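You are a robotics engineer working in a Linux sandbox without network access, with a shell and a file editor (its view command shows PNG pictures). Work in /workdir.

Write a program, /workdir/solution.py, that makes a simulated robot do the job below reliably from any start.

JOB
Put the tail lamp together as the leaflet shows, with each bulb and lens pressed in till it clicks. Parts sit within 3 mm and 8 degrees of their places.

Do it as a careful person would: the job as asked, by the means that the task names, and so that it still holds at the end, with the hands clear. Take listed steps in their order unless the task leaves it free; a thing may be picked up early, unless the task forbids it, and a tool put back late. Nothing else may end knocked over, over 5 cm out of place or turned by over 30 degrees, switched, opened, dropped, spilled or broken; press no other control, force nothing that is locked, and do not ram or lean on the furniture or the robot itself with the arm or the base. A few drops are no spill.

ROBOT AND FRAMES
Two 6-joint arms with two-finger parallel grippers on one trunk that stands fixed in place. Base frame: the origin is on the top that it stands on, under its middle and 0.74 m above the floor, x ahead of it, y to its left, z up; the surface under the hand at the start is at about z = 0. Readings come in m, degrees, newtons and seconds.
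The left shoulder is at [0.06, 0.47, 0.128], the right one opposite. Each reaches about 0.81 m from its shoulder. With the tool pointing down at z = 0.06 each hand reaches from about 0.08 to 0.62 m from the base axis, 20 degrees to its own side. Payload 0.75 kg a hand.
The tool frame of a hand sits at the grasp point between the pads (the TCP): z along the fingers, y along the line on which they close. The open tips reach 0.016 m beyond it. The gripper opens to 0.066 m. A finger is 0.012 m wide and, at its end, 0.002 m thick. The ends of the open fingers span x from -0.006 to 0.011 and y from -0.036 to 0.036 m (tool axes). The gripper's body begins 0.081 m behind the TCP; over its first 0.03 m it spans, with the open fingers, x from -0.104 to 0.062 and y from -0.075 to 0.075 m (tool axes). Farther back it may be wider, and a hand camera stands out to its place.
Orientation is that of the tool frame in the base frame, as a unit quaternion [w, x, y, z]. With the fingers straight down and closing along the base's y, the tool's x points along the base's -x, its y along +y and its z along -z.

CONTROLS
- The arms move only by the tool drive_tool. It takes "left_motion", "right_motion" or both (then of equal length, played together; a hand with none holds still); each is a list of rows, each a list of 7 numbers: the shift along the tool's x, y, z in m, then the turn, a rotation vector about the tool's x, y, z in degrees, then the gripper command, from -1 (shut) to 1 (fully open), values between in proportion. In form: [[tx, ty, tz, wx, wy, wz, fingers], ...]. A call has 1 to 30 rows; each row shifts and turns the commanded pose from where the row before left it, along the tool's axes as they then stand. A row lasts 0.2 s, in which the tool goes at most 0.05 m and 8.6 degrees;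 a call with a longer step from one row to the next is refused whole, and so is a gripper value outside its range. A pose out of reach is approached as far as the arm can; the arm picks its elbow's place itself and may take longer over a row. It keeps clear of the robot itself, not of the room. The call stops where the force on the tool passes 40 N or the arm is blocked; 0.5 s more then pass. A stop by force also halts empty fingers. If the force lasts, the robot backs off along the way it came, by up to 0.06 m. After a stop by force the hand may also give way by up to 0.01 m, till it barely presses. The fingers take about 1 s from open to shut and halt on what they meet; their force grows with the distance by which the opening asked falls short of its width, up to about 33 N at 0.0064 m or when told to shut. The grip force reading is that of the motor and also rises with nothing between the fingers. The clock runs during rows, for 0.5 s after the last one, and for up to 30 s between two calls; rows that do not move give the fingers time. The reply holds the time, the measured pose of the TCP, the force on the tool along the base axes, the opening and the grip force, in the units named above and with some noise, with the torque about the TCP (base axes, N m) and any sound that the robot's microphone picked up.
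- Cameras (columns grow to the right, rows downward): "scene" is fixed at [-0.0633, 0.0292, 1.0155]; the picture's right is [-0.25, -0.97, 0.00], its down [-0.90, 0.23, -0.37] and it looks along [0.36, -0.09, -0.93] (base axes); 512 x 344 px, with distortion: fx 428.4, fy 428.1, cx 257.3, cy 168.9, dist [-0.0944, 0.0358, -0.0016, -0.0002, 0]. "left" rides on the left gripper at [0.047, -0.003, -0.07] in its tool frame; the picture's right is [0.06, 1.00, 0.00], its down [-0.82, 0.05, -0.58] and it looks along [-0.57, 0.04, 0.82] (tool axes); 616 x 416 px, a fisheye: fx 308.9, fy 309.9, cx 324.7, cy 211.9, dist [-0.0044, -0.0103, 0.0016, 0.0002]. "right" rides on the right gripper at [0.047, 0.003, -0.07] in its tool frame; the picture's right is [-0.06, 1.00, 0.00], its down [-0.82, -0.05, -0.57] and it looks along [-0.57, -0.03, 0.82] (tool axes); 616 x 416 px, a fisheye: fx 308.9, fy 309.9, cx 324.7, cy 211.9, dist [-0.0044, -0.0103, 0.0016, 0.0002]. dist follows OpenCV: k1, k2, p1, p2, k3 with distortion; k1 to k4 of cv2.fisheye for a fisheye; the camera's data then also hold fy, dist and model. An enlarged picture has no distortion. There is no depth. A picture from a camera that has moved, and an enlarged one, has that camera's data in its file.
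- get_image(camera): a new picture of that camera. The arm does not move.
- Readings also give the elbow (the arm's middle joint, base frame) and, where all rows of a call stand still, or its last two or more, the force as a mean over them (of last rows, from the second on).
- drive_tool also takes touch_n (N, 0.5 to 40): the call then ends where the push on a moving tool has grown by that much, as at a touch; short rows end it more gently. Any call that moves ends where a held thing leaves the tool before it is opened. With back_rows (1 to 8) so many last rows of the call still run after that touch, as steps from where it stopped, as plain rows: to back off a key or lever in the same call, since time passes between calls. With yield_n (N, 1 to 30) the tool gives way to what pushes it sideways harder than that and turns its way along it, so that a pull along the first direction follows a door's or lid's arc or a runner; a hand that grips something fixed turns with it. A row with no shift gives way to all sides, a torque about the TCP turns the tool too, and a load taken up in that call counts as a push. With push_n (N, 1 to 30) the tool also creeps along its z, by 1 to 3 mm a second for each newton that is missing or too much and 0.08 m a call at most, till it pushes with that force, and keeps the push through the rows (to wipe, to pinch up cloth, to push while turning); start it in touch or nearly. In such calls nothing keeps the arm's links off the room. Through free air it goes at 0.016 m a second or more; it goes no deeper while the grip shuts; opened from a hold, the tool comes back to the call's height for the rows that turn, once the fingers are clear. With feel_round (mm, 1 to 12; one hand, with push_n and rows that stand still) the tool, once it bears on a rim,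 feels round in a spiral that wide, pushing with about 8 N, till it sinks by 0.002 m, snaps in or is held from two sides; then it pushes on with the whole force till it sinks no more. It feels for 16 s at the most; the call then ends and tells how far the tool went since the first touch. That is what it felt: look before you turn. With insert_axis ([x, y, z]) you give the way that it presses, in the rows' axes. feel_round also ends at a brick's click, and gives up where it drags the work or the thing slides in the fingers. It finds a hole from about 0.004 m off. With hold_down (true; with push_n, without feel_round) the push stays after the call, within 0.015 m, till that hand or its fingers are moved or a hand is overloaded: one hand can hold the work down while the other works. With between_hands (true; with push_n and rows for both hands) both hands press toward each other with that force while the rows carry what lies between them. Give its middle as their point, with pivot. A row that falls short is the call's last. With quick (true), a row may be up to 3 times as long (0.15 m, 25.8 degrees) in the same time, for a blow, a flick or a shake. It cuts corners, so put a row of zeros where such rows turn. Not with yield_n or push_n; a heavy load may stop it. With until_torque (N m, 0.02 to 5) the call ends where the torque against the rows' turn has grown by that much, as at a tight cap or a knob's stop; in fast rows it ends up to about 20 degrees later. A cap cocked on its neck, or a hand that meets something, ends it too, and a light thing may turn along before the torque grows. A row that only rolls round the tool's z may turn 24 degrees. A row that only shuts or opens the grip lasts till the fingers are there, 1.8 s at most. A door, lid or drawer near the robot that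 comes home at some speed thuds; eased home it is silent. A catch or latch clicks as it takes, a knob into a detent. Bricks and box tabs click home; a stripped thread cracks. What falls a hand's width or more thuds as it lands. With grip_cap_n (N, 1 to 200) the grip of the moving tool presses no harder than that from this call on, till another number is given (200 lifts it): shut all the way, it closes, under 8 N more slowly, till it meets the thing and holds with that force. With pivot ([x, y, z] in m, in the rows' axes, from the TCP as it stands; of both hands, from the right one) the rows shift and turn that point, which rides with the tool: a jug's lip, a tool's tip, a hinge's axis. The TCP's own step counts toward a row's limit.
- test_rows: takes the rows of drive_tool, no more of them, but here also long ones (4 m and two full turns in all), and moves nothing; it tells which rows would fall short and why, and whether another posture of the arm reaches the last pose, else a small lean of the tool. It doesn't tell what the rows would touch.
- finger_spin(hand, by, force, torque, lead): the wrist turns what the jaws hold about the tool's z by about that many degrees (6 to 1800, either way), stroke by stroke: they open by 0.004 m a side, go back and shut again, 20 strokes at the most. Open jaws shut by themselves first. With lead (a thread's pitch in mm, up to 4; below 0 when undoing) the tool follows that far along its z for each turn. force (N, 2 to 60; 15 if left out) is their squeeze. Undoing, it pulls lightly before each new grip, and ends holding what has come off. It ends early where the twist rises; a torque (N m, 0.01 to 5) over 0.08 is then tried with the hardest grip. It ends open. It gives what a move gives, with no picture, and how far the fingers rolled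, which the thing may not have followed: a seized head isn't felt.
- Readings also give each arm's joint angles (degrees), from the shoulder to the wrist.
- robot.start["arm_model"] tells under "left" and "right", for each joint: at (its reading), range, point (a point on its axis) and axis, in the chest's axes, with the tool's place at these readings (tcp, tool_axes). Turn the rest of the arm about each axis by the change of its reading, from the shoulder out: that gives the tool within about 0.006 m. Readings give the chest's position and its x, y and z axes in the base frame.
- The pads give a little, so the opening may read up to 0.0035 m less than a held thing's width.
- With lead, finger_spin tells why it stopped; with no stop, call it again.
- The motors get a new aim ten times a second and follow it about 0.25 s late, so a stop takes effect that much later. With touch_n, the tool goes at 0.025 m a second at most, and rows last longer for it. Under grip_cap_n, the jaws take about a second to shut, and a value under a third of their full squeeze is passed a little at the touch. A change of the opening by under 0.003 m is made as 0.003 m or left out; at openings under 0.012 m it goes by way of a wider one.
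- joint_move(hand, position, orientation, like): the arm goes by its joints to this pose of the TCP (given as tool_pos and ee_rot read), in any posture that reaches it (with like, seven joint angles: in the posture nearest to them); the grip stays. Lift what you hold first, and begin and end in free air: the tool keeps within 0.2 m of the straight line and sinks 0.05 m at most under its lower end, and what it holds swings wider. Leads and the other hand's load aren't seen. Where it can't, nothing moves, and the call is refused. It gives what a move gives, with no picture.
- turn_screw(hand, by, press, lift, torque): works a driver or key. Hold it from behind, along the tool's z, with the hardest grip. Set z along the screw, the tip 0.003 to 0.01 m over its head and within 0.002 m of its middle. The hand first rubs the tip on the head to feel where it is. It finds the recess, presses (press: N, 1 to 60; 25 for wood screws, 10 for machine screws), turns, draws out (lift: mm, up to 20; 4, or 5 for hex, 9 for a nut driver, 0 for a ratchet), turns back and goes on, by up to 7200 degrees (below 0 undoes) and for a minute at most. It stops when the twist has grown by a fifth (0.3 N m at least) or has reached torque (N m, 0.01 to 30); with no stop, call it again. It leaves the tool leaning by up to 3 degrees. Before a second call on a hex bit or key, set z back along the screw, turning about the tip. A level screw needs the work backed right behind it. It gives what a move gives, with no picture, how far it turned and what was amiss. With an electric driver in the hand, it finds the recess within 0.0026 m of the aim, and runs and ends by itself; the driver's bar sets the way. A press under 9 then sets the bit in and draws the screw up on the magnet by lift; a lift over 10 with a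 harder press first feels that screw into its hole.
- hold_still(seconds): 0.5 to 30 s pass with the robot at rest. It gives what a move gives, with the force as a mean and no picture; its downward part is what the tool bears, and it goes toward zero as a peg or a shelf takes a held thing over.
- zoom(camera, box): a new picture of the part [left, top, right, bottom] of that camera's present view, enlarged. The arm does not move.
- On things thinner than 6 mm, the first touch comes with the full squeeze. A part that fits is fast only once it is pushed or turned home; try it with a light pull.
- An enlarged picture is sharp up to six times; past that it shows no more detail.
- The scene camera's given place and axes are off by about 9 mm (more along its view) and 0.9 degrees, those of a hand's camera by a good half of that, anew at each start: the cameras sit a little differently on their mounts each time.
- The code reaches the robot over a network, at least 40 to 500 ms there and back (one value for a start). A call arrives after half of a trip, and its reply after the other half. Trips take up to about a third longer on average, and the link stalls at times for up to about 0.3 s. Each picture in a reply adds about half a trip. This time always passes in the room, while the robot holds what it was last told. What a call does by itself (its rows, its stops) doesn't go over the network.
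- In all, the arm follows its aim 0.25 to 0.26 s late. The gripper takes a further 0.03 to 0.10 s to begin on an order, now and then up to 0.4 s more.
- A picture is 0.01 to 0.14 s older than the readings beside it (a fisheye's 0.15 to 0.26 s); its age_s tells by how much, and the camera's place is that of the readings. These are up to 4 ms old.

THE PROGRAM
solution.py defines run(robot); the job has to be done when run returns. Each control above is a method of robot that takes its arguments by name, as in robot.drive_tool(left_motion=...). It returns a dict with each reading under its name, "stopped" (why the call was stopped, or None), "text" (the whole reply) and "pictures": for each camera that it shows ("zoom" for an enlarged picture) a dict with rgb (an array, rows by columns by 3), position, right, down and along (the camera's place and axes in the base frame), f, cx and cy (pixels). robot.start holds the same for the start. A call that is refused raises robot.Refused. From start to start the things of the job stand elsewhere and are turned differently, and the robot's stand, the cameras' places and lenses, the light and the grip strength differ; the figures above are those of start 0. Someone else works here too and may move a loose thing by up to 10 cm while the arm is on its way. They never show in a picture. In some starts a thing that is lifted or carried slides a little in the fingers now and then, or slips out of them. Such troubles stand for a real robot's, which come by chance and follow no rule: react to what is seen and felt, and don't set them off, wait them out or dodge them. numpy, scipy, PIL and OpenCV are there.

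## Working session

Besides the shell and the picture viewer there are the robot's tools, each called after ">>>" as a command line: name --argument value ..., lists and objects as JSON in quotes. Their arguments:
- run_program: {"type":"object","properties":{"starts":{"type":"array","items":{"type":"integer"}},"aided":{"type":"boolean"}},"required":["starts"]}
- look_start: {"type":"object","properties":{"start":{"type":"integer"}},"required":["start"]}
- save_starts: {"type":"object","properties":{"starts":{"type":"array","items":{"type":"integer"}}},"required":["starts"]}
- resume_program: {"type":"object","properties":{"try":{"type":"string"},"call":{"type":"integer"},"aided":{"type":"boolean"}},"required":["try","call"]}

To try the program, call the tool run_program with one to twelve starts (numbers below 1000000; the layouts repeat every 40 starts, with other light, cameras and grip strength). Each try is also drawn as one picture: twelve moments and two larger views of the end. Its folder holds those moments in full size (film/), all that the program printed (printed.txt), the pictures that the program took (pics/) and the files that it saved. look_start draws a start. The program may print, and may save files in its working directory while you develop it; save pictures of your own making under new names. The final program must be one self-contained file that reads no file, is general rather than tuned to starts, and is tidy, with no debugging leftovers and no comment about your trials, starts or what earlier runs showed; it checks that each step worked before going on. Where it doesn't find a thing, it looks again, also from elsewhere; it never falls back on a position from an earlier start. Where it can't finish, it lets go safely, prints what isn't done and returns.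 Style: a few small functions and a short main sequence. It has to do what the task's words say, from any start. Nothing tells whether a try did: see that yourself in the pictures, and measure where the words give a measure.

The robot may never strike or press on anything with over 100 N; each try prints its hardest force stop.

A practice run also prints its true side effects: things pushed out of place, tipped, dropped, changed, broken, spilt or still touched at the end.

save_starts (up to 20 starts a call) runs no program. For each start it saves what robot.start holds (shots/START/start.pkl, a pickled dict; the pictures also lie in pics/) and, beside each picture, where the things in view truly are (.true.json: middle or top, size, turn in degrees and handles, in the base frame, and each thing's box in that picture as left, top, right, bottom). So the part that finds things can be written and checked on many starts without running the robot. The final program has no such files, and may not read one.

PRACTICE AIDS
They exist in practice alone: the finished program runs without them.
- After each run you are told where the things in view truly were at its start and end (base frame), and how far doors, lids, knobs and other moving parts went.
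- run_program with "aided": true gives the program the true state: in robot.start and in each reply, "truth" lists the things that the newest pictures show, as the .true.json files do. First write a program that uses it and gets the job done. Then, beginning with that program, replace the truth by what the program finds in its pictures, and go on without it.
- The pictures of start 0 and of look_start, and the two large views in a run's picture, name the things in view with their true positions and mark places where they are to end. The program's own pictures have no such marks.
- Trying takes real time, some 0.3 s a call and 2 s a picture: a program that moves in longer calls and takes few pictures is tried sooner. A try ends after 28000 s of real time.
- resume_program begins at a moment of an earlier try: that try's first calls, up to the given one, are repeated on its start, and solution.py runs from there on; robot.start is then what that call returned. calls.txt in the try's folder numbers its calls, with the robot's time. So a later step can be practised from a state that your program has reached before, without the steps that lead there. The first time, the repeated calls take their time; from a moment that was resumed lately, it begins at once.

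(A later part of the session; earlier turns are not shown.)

```bash
cd /workdir && wc -l src/*.py && cat src/a_geom.py src/b_vision.py
```

```text
   66 src/a_geom.py
  234 src/b_vision.py
  103 src/c_shapes.py
  157 src/d_arm.py
  126 src/e_bench.py
  226 src/f_find.py
  133 src/g_plan.py
  222 src/h_work.py
   42 src/z_log.py
 1309 total
"""Puts the tail lamp together: reflector, stop bulb, amber bulbs, stop lens, indicator lenses.

Lengths are in mm, angles in degrees, and poses are 4 x 4 matrices in the base frame.
"""
from collections import namedtuple
from contextlib import suppress
from functools import cache
from itertools import product

import cv2
import numpy as np
from numpy.linalg import inv, norm
from scipy.optimize import least_squares
from scipy.spatial import ConvexHull
from scipy.spatial.transform import Rotation


# ---------------------------------------------------------------- geometry

def frame(rot=np.eye(3), pos=(0, 0, 0)):
    pose = np.eye(4)
    pose[:3, :3], pose[:3, 3] = rot, pos
    return pose


def shift(x=0, y=0, z=0):
    pose = np.zeros((*np.broadcast(x, y, z).shape, 4, 4)) + np.eye(4)
    pose[..., 0, 3], pose[..., 1, 3], pose[..., 2, 3] = x, y, z
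    return pose


def turn(axis, angle):
    i, j = {'x': (1, 2), 'y': (2, 0), 'z': (0, 1)}[axis]
    pose = np.zeros((*np.shape(angle), 4, 4)) + np.eye(4)
    pose[..., i, i] = pose[..., j, j] = np.cos(np.radians(angle))
    pose[..., j, i] = np.sin(np.radians(angle))
    pose[..., i, j] = -pose[..., j, i]
    return pose


def twist(v):
    """The pose given by a shift and a rotation vector."""
    return frame(Rotation.from_rotvec(v[3:], degrees=True).as_matrix(), v[:3])


def untwist(pose):
    return np.r_[pose[:3, 3], Rotation.from_matrix(pose[:3, :3]).as_rotvec(degrees=True)]


def apply(pose, points):
    return np.asarray(points) @ pose[:3, :3].T + pose[:3, 3]


def unit(v):
    return v / (norm(v, axis=-1, keepdims=True) + 1e-12)


def heading(v):
    return np.degrees(np.arctan2(v[1], v[0]))


def angle(a, b):
    return np.degrees(np.arccos(np.clip(unit(np.array(a)) @ unit(np.array(b)), -1, 1)))


DOWN = turn('y', 180)


# ---------------------------------------------------------------- matching shapes to pictures

# Brightness and warmth (red less blue) of the materials that always look the same.
LOOKS = {'table': (0, 0), 'wood': (0, 1), 'wall': (-1, -0.2), 'floor': (0.5, 0), 'finger': (-2, 0), 'paper': (2, 0),
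         'amber': (0, 3), 'red': (0, 3), 'glass': (1, -0.3)}


class Shape:
    """A union of convex solids, each given as a material and its corners, with points along their edges.

    Solids whose material is 'hollow' are cut out of the others instead, from the outside in.
    """

    def __init__(self, solids, spacing=3):
        self.materials = np.array([material for material, _ in solids])
        self.corners = np.vstack([corners for _, corners in solids]).astype(float)
        self.planes, ends, shares, first = [], [], [], 0
        for _, corners in solids:
            hull = ConvexHull(corners)
            self.planes.append(np.unique(hull.equations.round(5), axis=0))
            for face, side in np.argwhere(hull.neighbors > np.arange(hull.nsimplex)[:, None]):
                if hull.equations[face, :3] @ hull.equations[hull.neighbors[face, side], :3] < 0.999:
                    a, b = np.delete(hull.simplices[face], side) + first
                    count = max(1, round(norm(self.corners[a] - self.corners[b]) / spacing))
                    ends += [(a, b)] * count
                    shares += list((np.arange(count) + 0.5) / count)
            first += len(corners)
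        self.ends, self.shares = np.array(ends), np.array(shares)[:, None]
        start, end = self.corners[self.ends.T]
        self.points, self.tangents = start + (end - start) * self.shares, unit(end - start)
        self.middle = (self.corners.min(0) + self.corners.max(0)) / 2
        self.radius = norm(self.corners - self.middle, axis=1).max()

    def distance(self, points):
        """About how far each point is from the shape, whose hollows count as open at the top."""
        solid, hollow = np.inf, -np.inf
        for planes, material in zip(self.planes, self.materials):
            gaps = planes[:, :3] @ points.T + planes[:, 3:]
            if material == 'hollow':
                hollow = np.maximum(hollow, -gaps[planes[:, 2] < 0.99].max(0))
            else:
                solid = np.minimum(solid, gaps.max(0))
        return np.maximum(solid, hollow)


def cast(bodies, eye, rays):
    """The distance and the material that each ray meets first; bodies are pairs of a shape and a pose."""
    depth, material = np.full(len(rays), np.inf), np.full(len(rays), 'table', 'U12')
    for shape, pose in bodies:
        origin, local = apply(inv(pose), eye), (rays @ pose[:3, :3]).T
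        spans = []
        for planes, name in zip(shape.planes, shape.materials):
            slope = planes[:, :3] @ local + 1e-12
            reach = -(planes @ np.r_[origin, 1])[:, None] / slope
            spans.append((np.where(slope < 0, reach, -np.inf).max(0), np.where(slope < 0, np.inf, reach).min(0), name))
        hollows = [span for span in spans if span[2] == 'hollow']
        for near, far, name in spans[:len(spans) - len(hollows)]:
            wall = near
            for enter, leave, _ in hollows:
                wall = np.where((enter < wall) & (wall < leave), leave, wall)
            hit = (wall < far) & (far > 0) & (wall < depth)
            depth[hit], material[hit] = wall[hit], np.where(wall > near, 'hollow', name)[hit]
    return depth, material


def given_pose(picture):
    u, _, vt = np.linalg.svd(np.array([picture['right'], picture['down'], picture['along']]).T)
    return frame(u @ vt, np.array(picture['position']) * 1000)


class View:
    """A picture, the pose of its camera, and the bodies of the arms as they stood."""

    def __init__(self, picture, pose, arms=()):
        self.pose, self.arms, self.rgb = pose, arms, np.asarray(picture['rgb'], np.float32)
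        self.focal = np.array([picture['f'], picture.get('fy', picture['f'])])
        self.centre = np.array([picture['cx'], picture['cy']]) - 0.5
        self.fisheye, self.dist = picture.get('model') == 'fisheye', picture.get('dist', np.zeros(5))
        self.size = np.array(self.rgb.shape[1::-1])

    @property
    def eye(self):
        return self.pose[:3, 3]

    def project(self, points):
        local = apply(inv(self.pose), points)
        flat, depth = local[..., :2], local[..., 2:]
        if self.fisheye:
            angle = np.arctan2(norm(flat, axis=-1, keepdims=True), depth)
            flat = unit(flat) * angle * np.polyval([*self.dist[::-1], 1], angle ** 2)
        else:
            k1, k2, p1, p2, k3 = self.dist
            flat = flat / np.maximum(depth, 0.01)
            square = np.minimum((flat ** 2).sum(-1, keepdims=True), 2)
            flat = flat * (np.polyval([k3, k2, k1, 1], square) + 2 * flat @ [[p2], [p1]]) + square * [p2, p1]
        return flat * self.focal + self.centre

    def shows(self, points):
        pixels = self.project(points)
        return ((pixels > 3) & (pixels < self.size - 4)).all(-1) & (unit(points - self.eye) @ self.pose[:3, 2] > 0.5)

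    def scale(self, point):
        """Pixels to the mm at a point."""
        return norm(self.project(point + self.pose[:3, 0]) - self.project(point))

    def tones(self, pixels, blur):
        """Brightness, warmth and a level to measure contrast by, at these pixels."""
        rgb = cv2.GaussianBlur(128 * (self.rgb / 128) ** 1.5, (0, 0), blur)
        rgb = cv2.remap(rgb, pixels.astype(np.float32), None, cv2.INTER_CUBIC, borderMode=cv2.BORDER_REPLICATE)
        grey = rgb.mean(-1)
        return np.stack([grey, 2 * (rgb[..., 0] - rgb[..., 2])], -1), grey + 25


def outline(view, shape, pose, others=()):
    """The edge points that show between two materials: indices, sideways directions and the change of look."""
    points = apply(pose, shape.points)
    index = np.flatnonzero(view.shows(points))
    sight = points[index] - view.eye
    depth = norm(sight, axis=1)
    side = unit(np.cross(sight, shape.tangents[index] @ pose[:3, :3].T))
    (near_a, a), (near_b, b) = (cast([(shape, pose), *others], view.eye, unit(sight + side * s)) for s in (0.1, -0.1))
    keep = (a != b) & (np.minimum(near_a, near_b) > depth - 1.5)
    look_a, look_b = (np.array([LOOKS.get(m, (np.nan, np.nan)) for m in names[keep]]).reshape(-1, 2) for names in (a, b))
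    return index[keep], side[keep], np.nan_to_num(unit(look_a - look_b))


def shares(normals):
    """Weights that add up to 1 and make the edges of each direction count alike."""
    normals = unit(normals)
    return (normals @ inv(normals.T @ normals + np.eye(2)) * normals).sum(1) / 2


Match = namedtuple('Match', 'index pixels normal offset weight')
Fit = namedtuple('Fit', 'pose quality')


def match(view, shape, pose, others, reach):
    """The three strongest edges of the picture within reach of each outline point; normals are scaled to give mm."""
    index, side, change = outline(view, shape, pose, [*view.arms, *others])
    if not len(index):
        return Match(index, side[:, :2], side[:, :2], side, side)
    points, scale = apply(pose, shape.points[index]), view.scale(apply(pose, shape.middle))
    pixels = view.project(points)
    normal = unit(view.project(points + shape.tangents[index] @ pose[:3, :3].T * 0.1) - pixels)[:, ::-1] * (1, -1)
    normal *= np.sign(((view.project(points + side) - pixels) * normal).sum(1))[:, None]
    step = max(2, reach * scale) / 12
    steps, blur = np.arange(-14, 15) * step, max(0.7, 1.5 * step)
    tones, level = view.tones(pixels[:, None] + normal[:, None] * steps[:, None], blur)
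    slope = np.gradient(tones, steps, axis=1) / level.mean(1)[:, None, None] * np.hypot(blur, 1) * 2.5
    edge = np.where(change.any(1)[:, None], (slope * change[:, None]).sum(2), norm(slope, axis=2))
    before, here, after = edge[:, :-2], edge[:, 1:-1], edge[:, 2:]
    peaks = np.where((here >= before) & (here > after) & (here > 0.03), here, 0)
    offset = steps[1:-1] + step * np.clip(0.5 * (before - after) / np.minimum(before - 2 * here + after, -1e-9), -1, 1)
    best = np.arange(len(index))[:, None], np.argsort(-peaks)[:, :3]
    return Match(index, pixels, normal / scale, offset[best] / scale, np.minimum(peaks[best] / 0.15, 1))


def fit(views, shape, pose, slack, others=(), reaches=(4, 2.5, 1.5, 0.7), axes=None, play=0.7):
    """Moves a shape till its outline lies on the pictures' edges; quality is the share of the outline that does.

    Slack is how far it may be expected to shift along and turn about the given axes, and play how far the other
    cameras may be off against the first. At each reach, the best of many nearby trials is kept.
    """
    axes = shift(*apply(pose, shape.middle)) if axes is None else axes

    def poses(v):
        moved = axes @ twist(v[:6] * slack) @ inv(axes) @ pose
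        return [moved] + [shift(*view.pose[:3, :2] @ off * play) @ moved for view, off in zip(views[1:], v[6:].reshape(-1, 2))]

    def outline_shift(v):
        return np.concatenate([((view.project(apply(seen, shape.points[m.index])) - m.pixels) * m.normal).sum(1)
                               for view, seen, m in zip(views, poses(v), matches)])

    v, random = np.zeros(4 + 2 * len(views)), np.random.default_rng(0)
    for reach in reaches:
        matches = [match(view, shape, seen, others, reach) for view, seen in zip(views, poses(v))]
        offset, weight = np.vstack([m.offset for m in matches]), np.vstack([m.weight for m in matches])
        if len(weight) < 12:
            return Fit(pose, 0)
        trust = np.vstack([m.weight * min(1, 60 / (1 + len(m.index))) for m in matches]) / (0.4 * reach) ** 2
        share = np.concatenate([shares(m.normal) for m in matches]) / len(views)
        prior = np.eye(len(v))
        slope = np.array([outline_shift(v + e) for e in prior * 1e-5]) * 1e5
        trials = random.multivariate_normal(0 * v, inv(slope * share @ slope.T / (0.25 * reach) ** 2 + prior), round(10 * reach ** 2))
        trials[0] = 0
        for width in np.array([0.3, 0.25, 0.2, 0.15, 0.15]) * max(reach, 1.5):
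            error = (trials @ slope)[..., None] - offset
            pull = trust / (1 + (error / width) ** 2) ** 2
            trials -= np.linalg.solve(slope * pull.sum(2)[:, None] @ slope.T + prior,
                                      ((pull * error).sum(2) @ slope.T + v + trials)[..., None])[..., 0]
        agreement = (weight / (1 + (((trials @ slope)[..., None] - offset) / width) ** 4)).max(2) @ share
        best = np.argmax(agreement - 0.01 * ((v + trials) ** 2).sum(1))
        v = v + trials[best]
    return Fit(poses(v)[0], float(agreement[best]))


def search(view, shape, poses, span, cell):
    """Slides each of the poses over the table by up to span; gives the best places as Fits, the best first."""
    middle = apply(poses[0], shape.middle)
    inner, outer = round(span / cell), round(2 * shape.radius / cell)
    axis = np.arange(-inner - outer, inner + outer + 1) * cell
    ground = middle + np.stack(np.broadcast_arrays(axis[:, None], axis, 0), -1)
    tones, level = view.tones(view.project(ground), max(0.7, 0.8 * cell * view.scale(middle)))
    free = np.isinf(cast(view.arms, view.eye, unit(ground - view.eye).reshape(-1, 3))[0]).reshape(level.shape)
    shown = cv2.erode(np.float32(free & view.shows(ground)), np.ones((5, 5)))
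    slope = np.stack(np.gradient(tones, axis=(0, 1)), -1) * (3 * shown / level)[..., None, None]

    @cache
    def response(angle, *change):
        across, along = (slope @ turn('z', angle)[:2, k].astype('f') for k in (0, 1))
        edge = across @ np.float32(change) if any(change) else norm(across, axis=2)
        return np.clip((edge - 0.7 * norm(along, axis=2)) / 0.25, -0.4, 1)

    def flattened(points):
        return (view.eye + (points - view.eye) * (middle[2] - view.eye[2]) / (points - view.eye)[:, 2:] - middle)[:, :2]

    scores = np.zeros((len(poses), 2 * inner + 1, 2 * inner + 1), 'f')
    for score, pose in zip(scores, poses):
        index, side, change = outline(view, shape, pose)
        points = apply(pose, shape.points[index])
        spots = flattened(points)
        normal = (flattened(points + shape.tangents[index] @ pose[:3, :3].T) - spots)[:, ::-1] * (1, -1)
        normal *= np.sign(((flattened(points + side) - spots) * normal).sum(1))[:, None]
        picks = np.searchsorted(np.cumsum(shares(normal)), (np.arange(100) + 0.5) / 100)
        for k, count in zip(*np.unique(picks[picks < len(index)], return_counts=True)):
            i, j = np.clip(np.round(spots[k] / cell).astype(int) + outer, 0, 2 * outer)
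            window = response(round(heading(normal[k]) / 15) * 15, *change[k].round(1))
            score += window[i:i + len(score), j:j + len(score)] * (count / 100)
    top = 0.99 * scores.max(0) + 0.01 * cv2.GaussianBlur(scores.max(0), (0, 0), 2)
    peaks = np.argwhere((top == cv2.dilate(top, np.ones((int(shape.radius / cell / 2) * 2 + 1,) * 2))) & (top > 0.1))
    found = [Fit(shift(*(p - inner) * cell) @ poses[scores[:, p[0], p[1]].argmax()], top[p[0], p[1]]) for p in peaks]
    return sorted(found, key=lambda f: -f.quality)[:8] or [Fit(poses[0], 0)]
```

```bash
cd /workdir && cat src/c_shapes.py src/d_arm.py
```

```text
# ---------------------------------------------------------------- the things

def ring(half_x, half_y, z, cut=0, x=0, y=0):
    """The corners of a level rectangle, cut off by so much."""
    return [(x + i * a, y + j * b, z) for i in (-1, 1) for j in (-1, 1) for a, b in ((half_x - cut, half_y), (half_x, half_y - cut))]


def block(half_x, half_y, low, high, cut=0, x=0, y=0):
    return ring(half_x, half_y, low, cut, x, y) + ring(half_x, half_y, high, cut, x, y)


def housing_shape():
    solids = [('wood', block(49.9, 140, 0.8, 10)), ('wall', block(32, 119.1, 15.6, 19.3)), ('floor', block(26, 113.1, 19, 20.85))]
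    for s in (-1, 1):
        section = (30.9, 19), (30.9, 32.4), (28, 32.4), (26, 26.4), (26, 19)
        solids.append(('wall', [(s * x, y, z) for x, z in section for y in (-118, 118)]))
        for section in (((118, 19), (118, 32.4), (115.1, 32.4), (113.1, 26.4), (113.1, 19)),
                        ((63.05, 19), (63.05, 26.4), (61.05, 32.4), (56.05, 32.4), (54.05, 26.4), (54.05, 19))):
            solids.append(('wall', [(x, s * y, z) for y, z in section for x in (-30, 30)]))
    for half_x, half_y, y in ((5.5, 11, 0), (5.05, 8.5, SIDE_SOCKET), (5.05, 8.5, -SIDE_SOCKET)):
        solids += [('socket', block(half_x, half_y, 20.85, 31.3, y=y)), ('socket top', block(half_x, half_y, 31.3, 31.4, y=y))]
    return Shape(solids, 4)


def bulb_shape(glass, profile, base, half_thick, half_wide):
    """A bulb that stands on the tip of its wedge; the profile gives the glass's radius by height."""
    around = np.radians(np.arange(0, 360, 20))
    return Shape([(glass, [(r * np.cos(a), r * np.sin(a), z) for z, r in profile for a in around]),
                  (base, ring(half_thick - 0.5, half_wide - 0.7, 0) + block(half_thick, half_wide, 1.6, 12.5))], 1.2)


def lens_shape(colour, half_y, height):
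    return Shape([(colour, block(25.7, half_y - 3.3, 0, 8, 4)),
                  (colour, ring(29, half_y, 7, 5.5) + ring(27.7, half_y - 1.3, height - 1.7, 3.4) + ring(26.7, half_y - 2.3, height, 2.9))])


def fingers(gap):
    """Each finger tapers to its tip, and its inner face leans inward."""
    return [('finger', [(x, s * (gap / 2 + y), TIP) for x in (-2.9, 7.1) for y in (0, 1.7)]
             + [(x, s * (gap / 2 + y), -62) for x in (-31.2, 22.3) for y in (8, 37)]) for s in (-1, 1)]


@cache
def hand_shape(gap):
    """The fingers as they are, and the rest of the hand with some room to spare."""
    body = block(46, 79, -115, -77, x=8), block(39, 30, -139, -84, x=-69), block(22, 24, -115, -80, x=46), block(39, 39, -225, -111)
    return Shape(fingers(gap) + [('arm', corners) for corners in body], 10)


SIDE_SOCKET, TIP, WIDEST = 88.05, 16, 66
HOUSING = housing_shape()
RACK = Shape([('wood', block(27.5, 80, 0, 8))] + [('rack', block(9, half, 8, 21, y=y)) for y, half in ((-50, 11), (0, 14), (50, 11))], 4)
LEAFLET = Shape([('paper', ring(96, 210, 0) + ring(1, 210, 265, x=38))], 10)
REFLECTOR = Shape([('chrome', ring(11, 17, 0) + block(21.6, 48.1, 19.2, 25.9, 5)), ('rim', block(21.6, 48.1, 25.9, 26, 5)),
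                   ('hollow', ring(9.5, 15.5, 2) + block(19.5, 46, 21, 26.02, 4)), ('hollow', block(6, 11.8, -0.02, 2.02))], 2.5)
STOP_BULB = bulb_shape('glass', ((12.1, 8.15), (24.1, 13.1), (34, 13), (41, 10.35), (45.8, 3.5)), 'wedge', 2.55, 7.9)
AMBER_BULB = bulb_shape('amber', ((12, 4.75), (19.6, 7.6), (31.1, 7.45), (34.9, 6.05), (37.7, 2.3)), 'amber', 1.35, 4.75)
STOP_LENS, INDICATOR_LENS = lens_shape('red', 57, 45.7), lens_shape('amber', 28, 39)

FOREARM = Shape([('arm', block(30, 45, -25, 300))], 25)
SHOULDER_TOP = Shape([('arm', block(50, 60, 250, 310, x=30))], 60)
ROOM = Shape([('table', block(900, 900, -200, 0)), ('room', block(900, 200, 0, 900, y=-812)), ('room', block(200, 900, 0, 900, x=900)),
              ('arm', block(30, 30, 0, 900, 17)), ('arm', block(50, 50, 0, 60, 29))]
             + [('arm', corners) for y in (-470, 470) for corners in (block(106, 106, 0, 25, 62, 60, y), block(90, 90, 0, 175, 53, 60, y))], 900)


class Part(namedtuple('Part', 'name shape tint period width grip bites squeeze y hover entry release seat')):
    """A part: its colour, after how many degrees of yaw it looks the same, how it is held, and where it goes.

    It is held across its width at the height grip, with the fingertips one of bites beyond. Its foot clears all in
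    the housing at the height hover, enters its place at entry, may be let go at release, and is home at seat.
    """

    @property
    def is_bulb(self):
        return 'bulb' in self.name

    def lying(self, tilt):
        """Its pose on the table, tilted so, with its middle over the origin."""
        pose = tilt @ shift(*-self.shape.middle)
        return shift(z=-apply(pose, self.shape.corners)[:, 2].min()) @ pose

    def resting(self, roll=0):
        return self.lying(turn('x', 90 * self.is_bulb) @ turn('z', roll))

    def tumbles(self):
        """The other poses in which a fall may leave it: on any side, on the table or the housing, or aslant over an edge."""
        sides = [] if self.is_bulb else [turn('y', 61)] if self.shape is REFLECTOR else [turn('y', 90), turn('x', 90)]
        flat = [self.lying(side) for side in sides + [DOWN] * bool(sides)]
        aslant = [self.lying(turn(axis, 25) @ self.resting()) for axis in 'xy'[:2 - self.is_bulb]]
        return flat + [shift(z=self.seat)] + [shift(z=26) @ pose for pose in flat or [self.resting()]] + [shift(z=z) @ pose for pose in aslant for z in (4, 24)]


GREY, AMBER, RED = (0, 0), (0.24, 0.23), (0.48, 0)
PARTS = [Part('reflector', REFLECTOR, GREY, 180, 43, 22, (12, 9, 6, 2), 20, 0, 50, 31.4, 25, 20.85),
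         Part('stop bulb', STOP_BULB, GREY, 360, 26, 29, (9, 7, 4), 20, 0, 58, 31.4, 25, 20.2),
         Part('left amber bulb', AMBER_BULB, AMBER, 360, 15, 25.5, (5.5, 4.2, 3), 20, SIDE_SOCKET, 52, 31.4, 23.5, 20.2),
         Part('right amber bulb', AMBER_BULB, AMBER, 360, 15, 25.5, (5.5, 4.2, 3), 20, -SIDE_SOCKET, 52, 31.4, 23.5, 20.2),
         Part('stop lens', STOP_LENS, RED, 180, 57, 25, (8, 4), 30, 0, 80, 47, 27.3, 26.2),
         Part('left indicator lens', INDICATOR_LENS, AMBER, 90, 57, 22, (8, 4), 30, SIDE_SOCKET, 82, 32.4, 27.3, 26.2),
         Part('right indicator lens', INDICATOR_LENS, AMBER, 90, 57, 22, (8, 4), 30, -SIDE_SOCKET, 82, 32.4, 27.3, 26.2)]


# ---------------------------------------------------------------- the arms

LOW, HIGH = np.array([(-40, -70, 25, -165, 15, -171), (76.2, 67, 165, 165, 122, 171)])    # joint range in use
FRICTION = np.array([0.28, 0.66, 0.45, 0.1, 0.1, 0.28])      # how far a moving joint trails its aim
SAG = np.array([0, 2.36, 1.65, 2.5, 2, 0]) / 1000            # how far a joint hangs, by its lever
GIVE = np.array([1.33, 0.216, 0.252, 5.7, 1.55, 5.7]) / 1000   # how far a joint gives way, by its torque
PARK = np.array([5, -15, 90, 0, 90, 0])


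class Trouble(Exception):
    """A step did not go as meant."""


class Link:
    """The robot's controls. Counts the snaps that are heard, and takes a refusal as Trouble."""

    def __init__(self, robot):
        self.robot, self.start, self.snaps = robot, robot.start, 0

    def call(self, control, **arguments):
        try:
            reply = getattr(self.robot, control)(**arguments)
        except self.robot.Refused as refusal:
            raise Trouble(refusal) from refusal
        self.snaps += reply['text'].count('snap')
        return reply


class Arm:
    """One arm. Its true joint angles q are the read ones plus zero; mount is the camera's pose on the tool.

    To bring the read angles to goal, the motors are given an aim that makes up for sag, for the drag of friction,
    and for the bias that is left over.
    """

    def __init__(self, link, name):
        self.link, self.name, self.side = link, name, 1 if name == 'left' else -1
        self.zero, self.drag, self.bias = np.zeros((3, 6))
        self.opening, self.load, self.blocked = WIDEST, None, []
        self.note(link.start)
        self.goal, self.aim, self.adrift = self.read, self.read, True
        self.mount = inv(self.tool) @ given_pose(link.start['pictures'][name])

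    @property
    def q(self):
        return self.read + self.zero

    @property
    def tool(self):
        return self.fk(self.q)

    def links(self, q):
        upper = shift(60, 470 * self.side, 128) @ turn('z', -self.side * q[0]) @ turn('y', q[1])
        fore = upper @ shift(60, 0, 300) @ turn('y', q[2])
        wrist = fore @ shift(z=300) @ turn('z', -self.side * q[3]) @ turn('y', q[4])
        return upper, fore, wrist, wrist @ turn('z', -self.side * q[5]) @ shift(z=199.7)

    def fk(self, q):
        return self.links(q)[3]

    def ik(self, tool):
        """The joint angles for a tool pose, or for an array of them."""
        x, y, z = np.moveaxis((tool @ (0, 0, -199.7, 1))[..., :3] - (60, 470 * self.side, 128), -1, 0)
        upper = np.hypot(60, 300)
        bend = np.arccos(np.clip((x * x + y * y + z * z - upper ** 2 - 300 ** 2) / (600 * upper), -1, 1))
        pitch = np.arctan2(np.hypot(x, y), z) - np.arctan2(300 * np.sin(bend), upper + 300 * np.cos(bend))
        swing, pitch, bend, crank = heading((x, y)), np.degrees(pitch), np.degrees(bend), heading((300, 60))
        rest = np.moveaxis(turn('y', -pitch - bend) @ turn('z', -swing) @ tool, (-2, -1), (0, 1))
        roll, tip, spin = heading(rest[:, 2]), heading((rest[2, 2], np.hypot(*rest[:2, 2]))), heading((-rest[2, 0], rest[2, 1]))
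        return np.stack([-self.side * swing, pitch - crank, bend + crank, -self.side * roll, tip, -self.side * spin], -1)

    def reaches(self, q, spare=0):
        return ((LOW + spare < q - self.zero) & (q - self.zero < HIGH - spare)).all()

    def dread(self, q):
        """What it costs that joint angles are near those at which the arm was once stopped."""
        return sum(30 * np.exp(-norm((q - self.zero - stop)[..., :5], axis=-1) / 12) for stop in self.blocked)

    def levers(self, q):
        """Each joint's torque (N mm) for a force of 1 N that the tool exerts downward."""
        upper, fore, wrist, tool = self.links(q)
        axes = [(0, 0, 1), upper[:3, 1], fore[:3, 1], -self.side * fore[:3, 2], wrist[:3, 1], -self.side * tool[:3, 2]]
        return -np.cross(axes, [(tool - link)[:3, 3] for link in (upper, upper, fore, wrist, wrist, wrist)])[:, 2]

    def bodies(self, q, gap=None):
        upper, fore, _, tool = self.links(q)
        return [(hand_shape(round(self.gap if gap is None else gap)), tool), (FOREARM, fore), (SHOULDER_TOP, upper)]

    def note(self, reply):
        w, *xyz = reply[self.name + '_ee_rot']
        self.read = self.ik(frame(Rotation.from_quat([*xyz, w]).as_matrix(), np.array(reply[self.name + '_tool_pos']) * 1000))
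        self.gap, self.reply = reply[self.name + '_finger_gap'] * 1000, reply

    def anchor(self):
        """Commands the present pose outright, so that the aim, from which all rows count, is known."""
        self.goal, self.aim = self.read, self.read - SAG * self.levers(self.read)
        pose = self.fk(self.aim)
        *xyz, w = Rotation.from_matrix(pose[:3, :3]).as_quat().tolist()
        self.note(self.link.call('joint_move', hand=self.name, position=(pose[:3, 3] / 1000).tolist(), orientation=[w, *xyz],
                                 like=np.insert(self.aim, 2, 0).tolist()))
        self.adrift = False

    def steps(self, start, end):
        """The rows, in mm, that turn all joints evenly from start to end."""
        count, pace = 1, 25 if self.load else 45
        while True:
            poses = [self.fk(q) for q in np.linspace(start, end, count + 1)]
            steps = np.array([untwist(inv(a) @ b) for a, b in zip(poses, poses[1:])])
            excess = max(norm(steps[:, :3], axis=1).max() / pace, norm(steps[:, 3:], axis=1).max() / 8.4)
            if excess <= 1:
                return list(steps)
            count = int(count * excess) + 1

    def send(self, aims, **options):
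        """Leads the arm's aim through these read joint angles."""
        steps = [step for pair in zip([self.aim, *aims], aims) for step in self.steps(*pair)]
        rows = [[*(step[:3] / 1000).tolist(), *step[3:].tolist(), 2 * self.opening / WIDEST - 1] for step in steps]
        for first in range(0, len(rows), 30):
            self.note(self.link.call('drive_tool', **{self.name + '_motion': rows[first:first + 30]}, **options))
            if self.reply['stopped'] or 'out of reach' in self.reply['text']:
                self.goal, self.aim, self.adrift, self.bias = self.read, self.read, True, 0
                self.blocked.append(self.read)
                raise Trouble(self.reply['stopped'] or 'a pose was out of reach')
        self.aim = aims[-1]

    def follow(self, path, push=0):
        """Moves through these joint angles and comes to rest, pushing down by so many N."""
        aims = []
        for q in path:
            self.drag, self.goal = np.clip(self.drag + (q - self.zero - self.goal) / 0.1, -1, 1), q - self.zero
            aims.append(self.goal + (GIVE * push - SAG) * self.levers(q) + FRICTION * self.drag + self.bias)
        self.send(list(np.minimum(aims + aims[-1:], HIGH + (0.2, 2, 2, 2, 2, 2))))
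        log('moved', self.name, push, goal=self.goal, read=self.read, aim=self.aim, drag=self.drag, bias=self.bias, force=self.reply[self.name + '_force'])

    def glide(self, tool, step=10, push=0):
        """Moves straight to a pose."""
        start = self.fk(self.goal + self.zero)
        way = untwist(inv(start) @ tool)
        count = int(max(norm(way[:3]), 3 * norm(way[3:])) / step) + 1
        self.follow([self.ik(start @ twist(way * k / count)) for k in range(1, count + 1)], push)

    def settle(self, tool, tolerance=0.8, run_up=(0, 0, 8), tries=4):
        """Comes to a pose with a run-up in which every joint moves, and again till the fingertips are within tolerance."""
        goal = self.ik(tool)
        back = self.ik(shift(*run_up) @ tool) - goal
        wiggle = np.copysign(np.maximum(0.5 - abs(back), 0), back)
        for attempt in range(tries):
            self.bias = self.bias + (0.55 * (goal - self.q) if attempt else 0)
            self.follow([goal + back * k + wiggle * k * k for k in (1, 0.6, 0.3, 0.1, 0)])
            if norm(((self.tool - tool) @ (0, 0, TIP, 1))[:3] * (1, 1, 0.35)) < tolerance:
                break

    def grip(self, opening, **options):
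        self.opening = min(opening, WIDEST)
        self.send([self.aim], **options)
```

```bash
cd /workdir && cat src/e_bench.py src/f_find.py
```

```text
# ---------------------------------------------------------------- the bench: what is where, and ways round it

def clearance(bodies, obstacles, least=30):
    """How near the bodies come to the obstacles, if nearer than least."""
    points = np.vstack([apply(pose, np.vstack([shape.corners, shape.points])) for shape, pose in bodies])
    for shape, pose in obstacles:
        near = apply(inv(pose), points[norm(points - apply(pose, shape.middle), axis=1) < shape.radius + least])
        if len(near):
            least = shape.distance(near).min(initial=least)
    return least


class Bench:
    def __init__(self, robot):
        self.link = Link(robot)
        self.arms = [Arm(self.link, 'left'), Arm(self.link, 'right')]
        self.scene = View(robot.start['pictures']['scene'], given_pose(robot.start['pictures']['scene']))
        self.things = {}                                     # name: (shape, pose)
        self.fitted = []                                     # the names of the parts that are in
        self.random = np.random.default_rng(0)

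    @property
    def housing(self):
        return self.things['housing'][1]

    def pose(self, part):
        return self.bodies_by_name()[part.name][1]

    def middle(self, part):
        return apply(self.pose(part), part.shape.middle)

    def put(self, part, pose):
        self.things[part.name] = part.shape, pose

    def seats(self, part, height):
        """The two poses in which a part fits its place, with its foot at this height."""
        return self.housing @ shift(0, part.y, height) @ turn('z', (0, 180))

    def home(self, part):
        return min(self.seats(part, part.seat), key=lambda seat: norm(seat - self.pose(part)))

    def other(self, arm):
        return self.arms[arm is self.arms[0]]

    def bodies_by_name(self):
        return self.things | {arm.load.part.name: (arm.load.part.shape, arm.tool @ arm.load.pose) for arm in self.arms if arm.load}

    def bodies(self, *but):
        """All things, held or not, but for those named."""
        return [body for name, body in self.bodies_by_name().items() if name not in but]

    def look(self, arm, point, radius):
        """An enlarged view of what lies within radius of a point, by an arm's camera or, with no arm, the scene's."""
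        name = arm.name if arm else 'scene'
        whole = View(self.link.start['pictures'][name], arm.tool @ arm.mount) if arm else self.scene
        half = np.clip(radius * whole.scale(point), 35, whole.size.min() / 2)
        middle = np.clip(whole.project(point), half, whole.size - half)
        box = np.r_[middle - half, middle + half].round().astype(int).tolist()
        picture = self.link.call('zoom', camera=name, box=box)['pictures']['zoom']
        if not arm:
            return View(picture, whole.pose, [body for each in self.arms for body in each.bodies(each.q)])
        other = self.other(arm)
        return View(picture, whole.pose, [(Shape(fingers(arm.gap), 99), arm.tool), *other.bodies(other.q)])

    def obstacles(self, arm):
        other = self.other(arm)
        return [(ROOM, np.eye(4)), *other.bodies(other.q), *self.bodies(arm.load and arm.load.part.name)]

    def room_for(self, arm, path):
        """The least clearance of an arm and its load along a path; none at all if that is out of reach."""
        if not all(arm.reaches(q) for q in path):
            return -np.inf
        bodies = [body for q in path for body in arm.bodies(q)]
        bodies += [(arm.load.part.shape, arm.fk(q) @ arm.load.pose) for q in path if arm.load]
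        return clearance(bodies, self.obstacles(arm))

    def travel(self, arm, goal):
        """Takes the arm through free air to these joint angles, by way of another posture if need be."""
        first, arm.bias = 20 * arm.adrift, 0
        if arm.adrift:
            arm.anchor()

        def room(path):
            poses = [arm.fk(q) for q in path]
            low = min(apply(tool, (0, 0, TIP))[2] for tool in poses) - min(60, arm.tool[2, 3] - 22, arm.fk(goal)[2, 3] - 22)
            return self.room_for(arm, path) if low > 0 else -np.inf

        def leg(start, end):
            return list(np.linspace(start, end, int(abs(end - start)[:5].sum() / 3 + abs(end - start)[5] / 8) + 2)[1:])

        start = np.clip(arm.q, LOW + arm.zero + 0.1, HIGH + arm.zero - 0.1)
        margin = min(12, max(0, room([goal]) - 2), self.room_for(arm, [start]) - 2)
        for attempt in range(first, 250):
            spread = min(1, attempt / 60) * np.array([25, 20, 25, 30, 30, 80])
            via = start + (goal - start) * self.random.uniform(0, 1, 6) + self.random.normal(0, spread) - spread * [0, 0.4, 0.4, 0, 0, 0]
            stops = [via, via, goal] if attempt else [goal]
            if room(stops[:1]) > margin and room(leg(start, stops[0])) > margin and room(leg(stops[0], goal)) > margin:
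                return arm.follow(stops)
        raise Trouble('found no free way')

    def park(self, arm):
        if abs(arm.q - PARK).max() > 5:
            self.travel(arm, PARK)

    def vantage(self, arm, point, distance, cost, spare=45, others=()):
        """Moves the arm's camera to a free view of a point: the one whose line of sight and posture cost least."""
        yaw, lean, side, farther = np.array(list(product(range(0, 360, 15), range(-60, 61, 10), (-20, 0, 20), (1, 1.3, 1.7)))).T
        tools = turn('z', yaw) @ turn('x', side) @ turn('y', lean) @ DOWN
        ways = tools[:, :3, :3] @ unit(apply(arm.mount, (0, -27, 100)) - arm.mount[:3, 3])
        eyes = point - ways * distance * farther[:, None]
        postures = arm.ik(shift(*(eyes - tools[:, :3, :3] @ arm.mount[:3, 3]).T) @ tools)
        costs = abs(side) / 4 + 40 * farther + abs(postures - arm.q).max(1) / 20
        costs = {n: costs[n] + cost(ways[n], q) for n, q in enumerate(postures) if arm.reaches(q, 1.5) and ways[n, 2] < -0.3}

        def is_free(n):
            q, hidden = postures[n], cast(self.obstacles(arm), eyes[n], ways[n][None])[0] < distance * farther[n] - spare
            return not hidden and arm.fk(q)[2, 3] > 60 and self.room_for(arm, [q]) > 16 and clearance(arm.bodies(q), others) > 8

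        for _ in range(3):
            with suppress(Trouble, StopIteration):
                best = next(filter(is_free, sorted(costs, key=lambda n: costs[n] + arm.dread(postures[n]))))
                del costs[best]
                return self.travel(arm, postures[best])
        raise Trouble('found no free view')


# ---------------------------------------------------------------- finding things

LEVEL = np.array([10, 10, 1, 0.4, 0.4, 6])                   # the slack of a thing that stands on the table
LOOSE = np.array([15, 15, 15, 3, 3, 5])                      # the same, seen by a camera whose pose is in doubt
FREE = np.array([5, 5, 5, 15, 15, 8])                        # that of a thing that may lie at any slant


def turned(pose, yaws):
    return [shift(*pose[:3, 3]) @ turn('z', yaw) @ frame(pose[:3, :3]) for yaw in yaws]


def levelled(pose):
    return shift(*pose[:2, 3]) @ turn('z', heading(pose[:, 0]))


def best_fit(views, shape, guesses, slack, others=(), reaches=(6, 4, 2.5, 1.2, 0.6), **options):
    """The best fit from several guesses, each tried with a long and a short first reach."""
    return max((fit(views, shape, guess, slack, others, reaches[first:], **options) for guess in guesses for first in (0, 2)),
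               key=lambda f: f.quality)


def find_fixture(view, shape, guess, span, yaws, slack, cell, others=()):
    best = search(view, shape, turned(guess, yaws), span, cell)[0]
    return Fit(fit([view], shape, best.pose, slack, others, np.array([2.5, 1.5, 0.8, 0.4]) * cell).pose, best.quality)


def calibrate_mount(bench, arm):
    """Finds where the camera really sits by looking at the open fingers."""
    view, shape = bench.look(arm, apply(arm.tool, (0, 0, 10)), 46), Shape(fingers(WIDEST), 1.5)
    view.pose, view.arms, camera = arm.mount, (), arm.mount
    guesses = [camera @ shift(x, 0, z) @ inv(camera) for x in (-3, 3) for z in (-12, 0, 12)]
    found = best_fit([view], shape, guesses, np.array([3, 3, 8, 0.3, 0.3, 0.3]), axes=camera)
    arm.mount = inv(found.pose) @ camera
    log('mount', arm.name, found.quality, untwist(inv(camera) @ arm.mount))


def calibrate_joints(bench, sightings, mounts):
    """Finds the joints' zeros and the housing's pose that agree best with how the hands' cameras saw the housing."""
    def errors(x):
        housing = shift(*x[24:26]) @ turn('z', x[26])
        misses = [untwist(inv(housing) @ arm.fk(read + x[k:k + 6]) @ twist(x[k + 6:k + 12]) @ mounts[k // 12] @ seen)
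                  / (0.5, 0.5, 0.5, 0.2, 0.2, 0.2) for arm, read, seen in sightings for k in [12 * bench.arms.index(arm)]]
        return np.r_[np.ravel(misses), x[:24] / np.tile([2] * 6 + [0.4] * 6, 2)]

    x = least_squares(errors, np.r_[np.zeros(24), bench.housing[:2, 3], heading(bench.housing[:, 0])], loss='soft_l1').x
    for arm, mount, own in zip(bench.arms, mounts, x[:24].reshape(2, 12)):
        arm.zero, arm.mount = own[:6], twist(own[6:]) @ mount
    bench.things['housing'] = HOUSING, shift(*x[24:26]) @ turn('z', x[26])
    log('calibrated', x, np.sqrt((errors(x)[:-24].reshape(-1, 6) ** 2).mean(0)))


def calibrate(bench):
    """Each hand looks at the housing from several sides."""
    sightings, mounts = [], [arm.mount for arm in bench.arms]
    for arm in bench.arms:
        for yaw, lean, y, distance in ((0, 0, 40, 260), (-90, -25, 40, 200), (90, -30, 20, 220), (180, 25, 60, 190), (-90, 40, -30, 190)):
            point, wanted = apply(bench.housing, (0, y * arm.side, 25)), turn('z', yaw * arm.side) @ turn('y', lean) @ DOWN
            bench.vantage(arm, point, distance, lambda way, q: norm(untwist(inv(wanted) @ arm.fk(q))[3:]))
            view = bench.look(arm, point, 130)
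            found = find_fixture(view, HOUSING, bench.housing, 60, range(-9, 10, 3), LOOSE, 2.5)
            log('housing', arm.name, found.quality, untwist(inv(bench.housing) @ found.pose), view=view, pose=found.pose)
            if found.quality > 0.5:
                sightings.append((arm, arm.read, inv(view.pose) @ found.pose))
                calibrate_joints(bench, sightings, mounts)
        bench.park(arm)


def trued(bench, view):
    """The view, with its camera's pose corrected by where it shows the housing."""
    found = fit([view], HOUSING, bench.housing, np.array([1.5, 1.5, 1.5, 0.4, 0.4, 0.4]), bench.bodies('housing'),
                reaches=(3, 1.5, 0.7), axes=shift(*apply(view.pose, (0, 0, 80))))
    log('trued', found.quality, untwist(inv(bench.housing) @ found.pose), view=view, pose=found.pose)
    if found.quality > 0.3:
        view.pose = bench.housing @ inv(found.pose) @ view.pose
    return view


def rib_bonus(views, part, pose):
    """Above zero if ribs show along the x of a lens's top in this pose, below zero if the top is seen without them."""
    half, view = part.shape.corners.max(0), max(views, key=lambda view: unit(view.eye - pose[:3, 3]) @ pose[:3, 2])
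    if 'lens' not in part.name or angle(view.eye - apply(pose, (0, 0, half[2])), pose[:3, 2]) > 60:
        return 0
    top = np.stack(np.broadcast_arrays(np.arange(-18, 19), np.arange(6 - half[1], half[1] - 6, 0.5)[:, None], half[2]), -1)
    tones, level = view.tones(view.project(apply(pose, top)), max(0.7, 0.4 * view.scale(pose[:3, 3])))
    contrast = np.percentile(abs(np.median(np.gradient(tones[..., 0], axis=0) / level, axis=1)), 70)
    return np.interp(contrast, (0.005, 0.04), (-0.1, 0.1))


def spot(bench, view, part, point, span, lie):
    """The places within span of a point where the view shows a part like this one that lies so, the likeliest first."""
    yaws = np.arange(0, part.period if abs(lie[2, 2]) > 0.99 else 360, 15 if part.is_bulb else 7.5)
    poses = shift(*point[:2]) @ turn('z', yaws) @ lie
    others = [body for name, body in bench.things.items()
              if name not in (part.name, 'housing', 'rack') and (name not in bench.fitted or body[0] is part.shape)]
    places, white = [], np.median(view.rgb[::8, ::8], (0, 1))
    for pose, quality in search(view, part.shape, poses, span, 1.3 if part.is_bulb else 2):
        middle = apply(pose, part.shape.middle)
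        inside = middle + (apply(pose, part.shape.points) - middle) * 0.7
        rgb = (view.rgb[tuple(np.clip(view.project(inside), 0, view.size - 1).astype(int).T[::-1])] + 5) / white
        tints = -np.diff(rgb) / rgb.sum(1, keepdims=True)
        tint = np.median(tints[tints.sum(1) >= np.median(tints.sum(1))], 0)
        sight = view.eye, unit(middle - view.eye)[None]
        if np.isinf(cast(others, *sight)[0][0]):
            likelihood = 1 if cast([bench.things['housing']], *sight)[1][0] in ('table', 'wood') else 0.75
            places.append(Fit(pose, quality * likelihood * (1 - 0.5 * min(1, (norm(tint - part.tint) / 0.3) ** 2))))
    return sorted(places, key=lambda f: -f.quality)


def overlook(bench, part, point, lies):
    """Looks down on a point with a hand's camera; gives the arm, and the likeliest poses of a part near there."""
    arm = bench.arms[int(point[1] < 0)]
    bench.park(bench.other(arm))
    bench.vantage(arm, point, 200, lambda way, q: angle(way, (0, 0, -1)))
    view = bench.look(arm, point, 160)
    places = [place for lie in lies for place in spot(bench, view, part, point, 120, lie)[:2] if place.quality > 0.3]
    if len(lies) > 1:
        places = [Fit(found.pose, 0.8 * found.quality + 0.2 * place.quality) for place in places
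                  for found in [best_fit([view], part.shape, [place.pose], FREE, bench.bodies(part.name))]]
    places.sort(key=lambda f: -f.quality)
    log('spot', part.name, len(lies), [(round(float(f.quality), 2), round(norm(apply(f.pose, part.shape.middle) - point))) for f in places[:5]], view=view, places=[tuple(f) for f in places])
    if not places or places[0].quality < 0.5:
        raise Trouble(f'the {part.name} is not here')
    return arm, [place.pose for place in places[:5 if len(lies) > 1 else 1]]


def examine(bench, part, views, poses, fallen):
    """The pose of a part that agrees best with close views of it."""
    others, sight = bench.bodies(part.name), unit(apply(poses[0], part.shape.middle) - views[0].eye)
    if fallen or part.is_bulb:
        poses = [shift(*sight / sight[2] * rise) @ pose for pose in poses for rise in ((-8, 0, 8) if fallen else (0, 10))]
    slack = FREE if fallen or part.is_bulb else LEVEL
    fits = [best_fit(views, part.shape, [pose], slack, others, play=1) for pose in poses]
    found = max(fits, key=lambda f: f.quality + max(rib_bonus(views, part, f.pose @ turn('z', yaw)) for yaw in (0, 90)))
    yaws = range(0, 180, 20) if part.is_bulb else range(0, 180, part.period)
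    fits = [best_fit(views, part.shape, [found.pose @ turn('z', yaw)], slack, others, (2.5, 1.2, 0.6), play=1) for yaw in yaws]
    return max(fits, key=lambda f: f.quality + rib_bonus(views, part, f.pose))


def inspect(bench, part, point, fallen):
    """Looks for a part near a point, and finds how it lies; gives the views that show it."""
    for _ in range(2):
        arm, poses = overlook(bench, part, point, [part.resting(), *(part.tumbles() if fallen else ())])
        before, point = point, apply(poses[0], part.shape.middle)
        if norm((point - before)[:2]) < 40:
            break
    views, known = [bench.look(arm, point, part.shape.radius + 20)], bench.pose(part)
    if fallen or part.is_bulb:
        sight, length = unit(point - views[0].eye), poses[0][:3, 2] * part.is_bulb
        bench.put(part, poses[0])
        bench.vantage(arm, point, 140 + part.shape.radius, lambda way, q: abs(angle(way, sight) - 40) + 30 * abs(way @ length), part.shape.radius)
        views.append(bench.look(arm, point, part.shape.radius + 20))
    found = examine(bench, part, views, poses, fallen)
    ribs = rib_bonus(views, part, found.pose)
    log('examined', part.name, found.quality, ribs, apply(found.pose, part.shape.middle), found.pose[2, :3], views=views, pose=found.pose, poses=poses, fallen=fallen)
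    if found.quality < (0.72 if fallen or part.is_bulb else 0.8) or ribs < 0:
        bench.put(part, known)
        raise Trouble(f'this is not the {part.name}')
    bench.put(part, found.pose)
    return views


def scan(bench):
    """Enlarged views of the whole table by the scene's camera, each with its middle."""
    for arm in bench.arms:
        bench.park(arm)
    return [(bench.look(None, point, 230), point) for point in np.array(list(product((100, 400), (-340, 0, 340), [0])))]


def sightings(bench, part, tiles):
    return sorted((place for view, point in tiles for place in spot(bench, view, part, point, 190, part.resting())),
                  key=lambda f: -f.quality)


def places_to_look(bench, part):
    """Where a part was last seen, then where the scene's camera shows its like, then all over the table.

    Each point comes with whether to look for the part as it may lie after a fall.
    """
    yield from product([bench.middle(part)], (False, True))
    likely = [apply(place.pose, part.shape.middle) for place in sightings(bench, part, scan(bench))[:3]]
    housing = [apply(bench.housing, (0, y, 25)) for y in (70, -70)]
    table = np.array(list(product((280, 100, 450), (200, 400, 0, -200, -400), [10])))
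    for points, fallen in ((likely, False), (likely[:1] + housing, True), (table, False), (table, True)):
        yield from product(points, [fallen])


def find(bench, part):
    for point, fallen in places_to_look(bench, part):
        with suppress(Trouble):
            return inspect(bench, part, point, fallen)
    raise Trouble('did not find the ' + part.name)


def survey(bench):
    """Finds all that is on the table, and the errors of the arms and cameras."""
    for arm in bench.arms:
        arm.anchor()
        arm.follow([np.r_[arm.q[0], PARK[1:5], arm.q[5]], PARK])
        calibrate_mount(bench, arm)
    view = bench.look(None, np.array((280, 0, 0)), 300)
    seen = levelled(find_fixture(view, HOUSING, shift(280), 150, range(-21, 22, 3), LEVEL, 2).pose)
    view = bench.look(None, apply(seen, (200, 0, 0)), 400)
    leaflet = levelled(find_fixture(view, LEAFLET, seen @ shift(240), 200, range(-24, 25, 3), LEVEL, 4).pose)
    bench.things = {'housing': (HOUSING, seen), 'leaflet': (LEAFLET, leaflet @ shift(-30))}
    calibrate(bench)
    bench.scene.pose = bench.housing @ inv(seen) @ bench.scene.pose
    for name, shape, guess, point, span in (('leaflet', LEAFLET, bench.housing @ inv(seen) @ leaflet, (-96, 0, 0), 24),
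                                            ('rack', RACK, bench.housing @ shift(-90, 250), (0, 0, 20), 100)):
        bench.vantage(bench.arms[0], apply(guess, point), 330, lambda way, q: angle(way, (0.6, 0, -1)), 100)
        view = bench.look(bench.arms[0], apply(guess, point), 260)
        found = find_fixture(view, shape, guess, span, range(-9, 10, 3), LEVEL, 3)
        log('fixture', name, found.quality, untwist(inv(guess) @ found.pose), found.pose[:2, 3], view=view, pose=found.pose)
        bench.things[name] = shape, levelled(found.pose)
    tiles = scan(bench)
    for part in sorted(PARTS, key=lambda part: -part.shape.radius):
        bench.put(part, sightings(bench, part, tiles)[0].pose)
    log('scanned', views=[view for view, _ in tiles])
    for part in sorted(PARTS, key=lambda part: bench.middle(part)[1]):
        with suppress(Trouble):
            find(bench, part)
    for left, right in (PARTS[2:4], PARTS[5:7]):
        if bench.middle(left)[1] < bench.middle(right)[1]:
            bench.things[left.name], bench.things[right.name] = bench.things[right.name], bench.things[left.name]
    log('surveyed')
```

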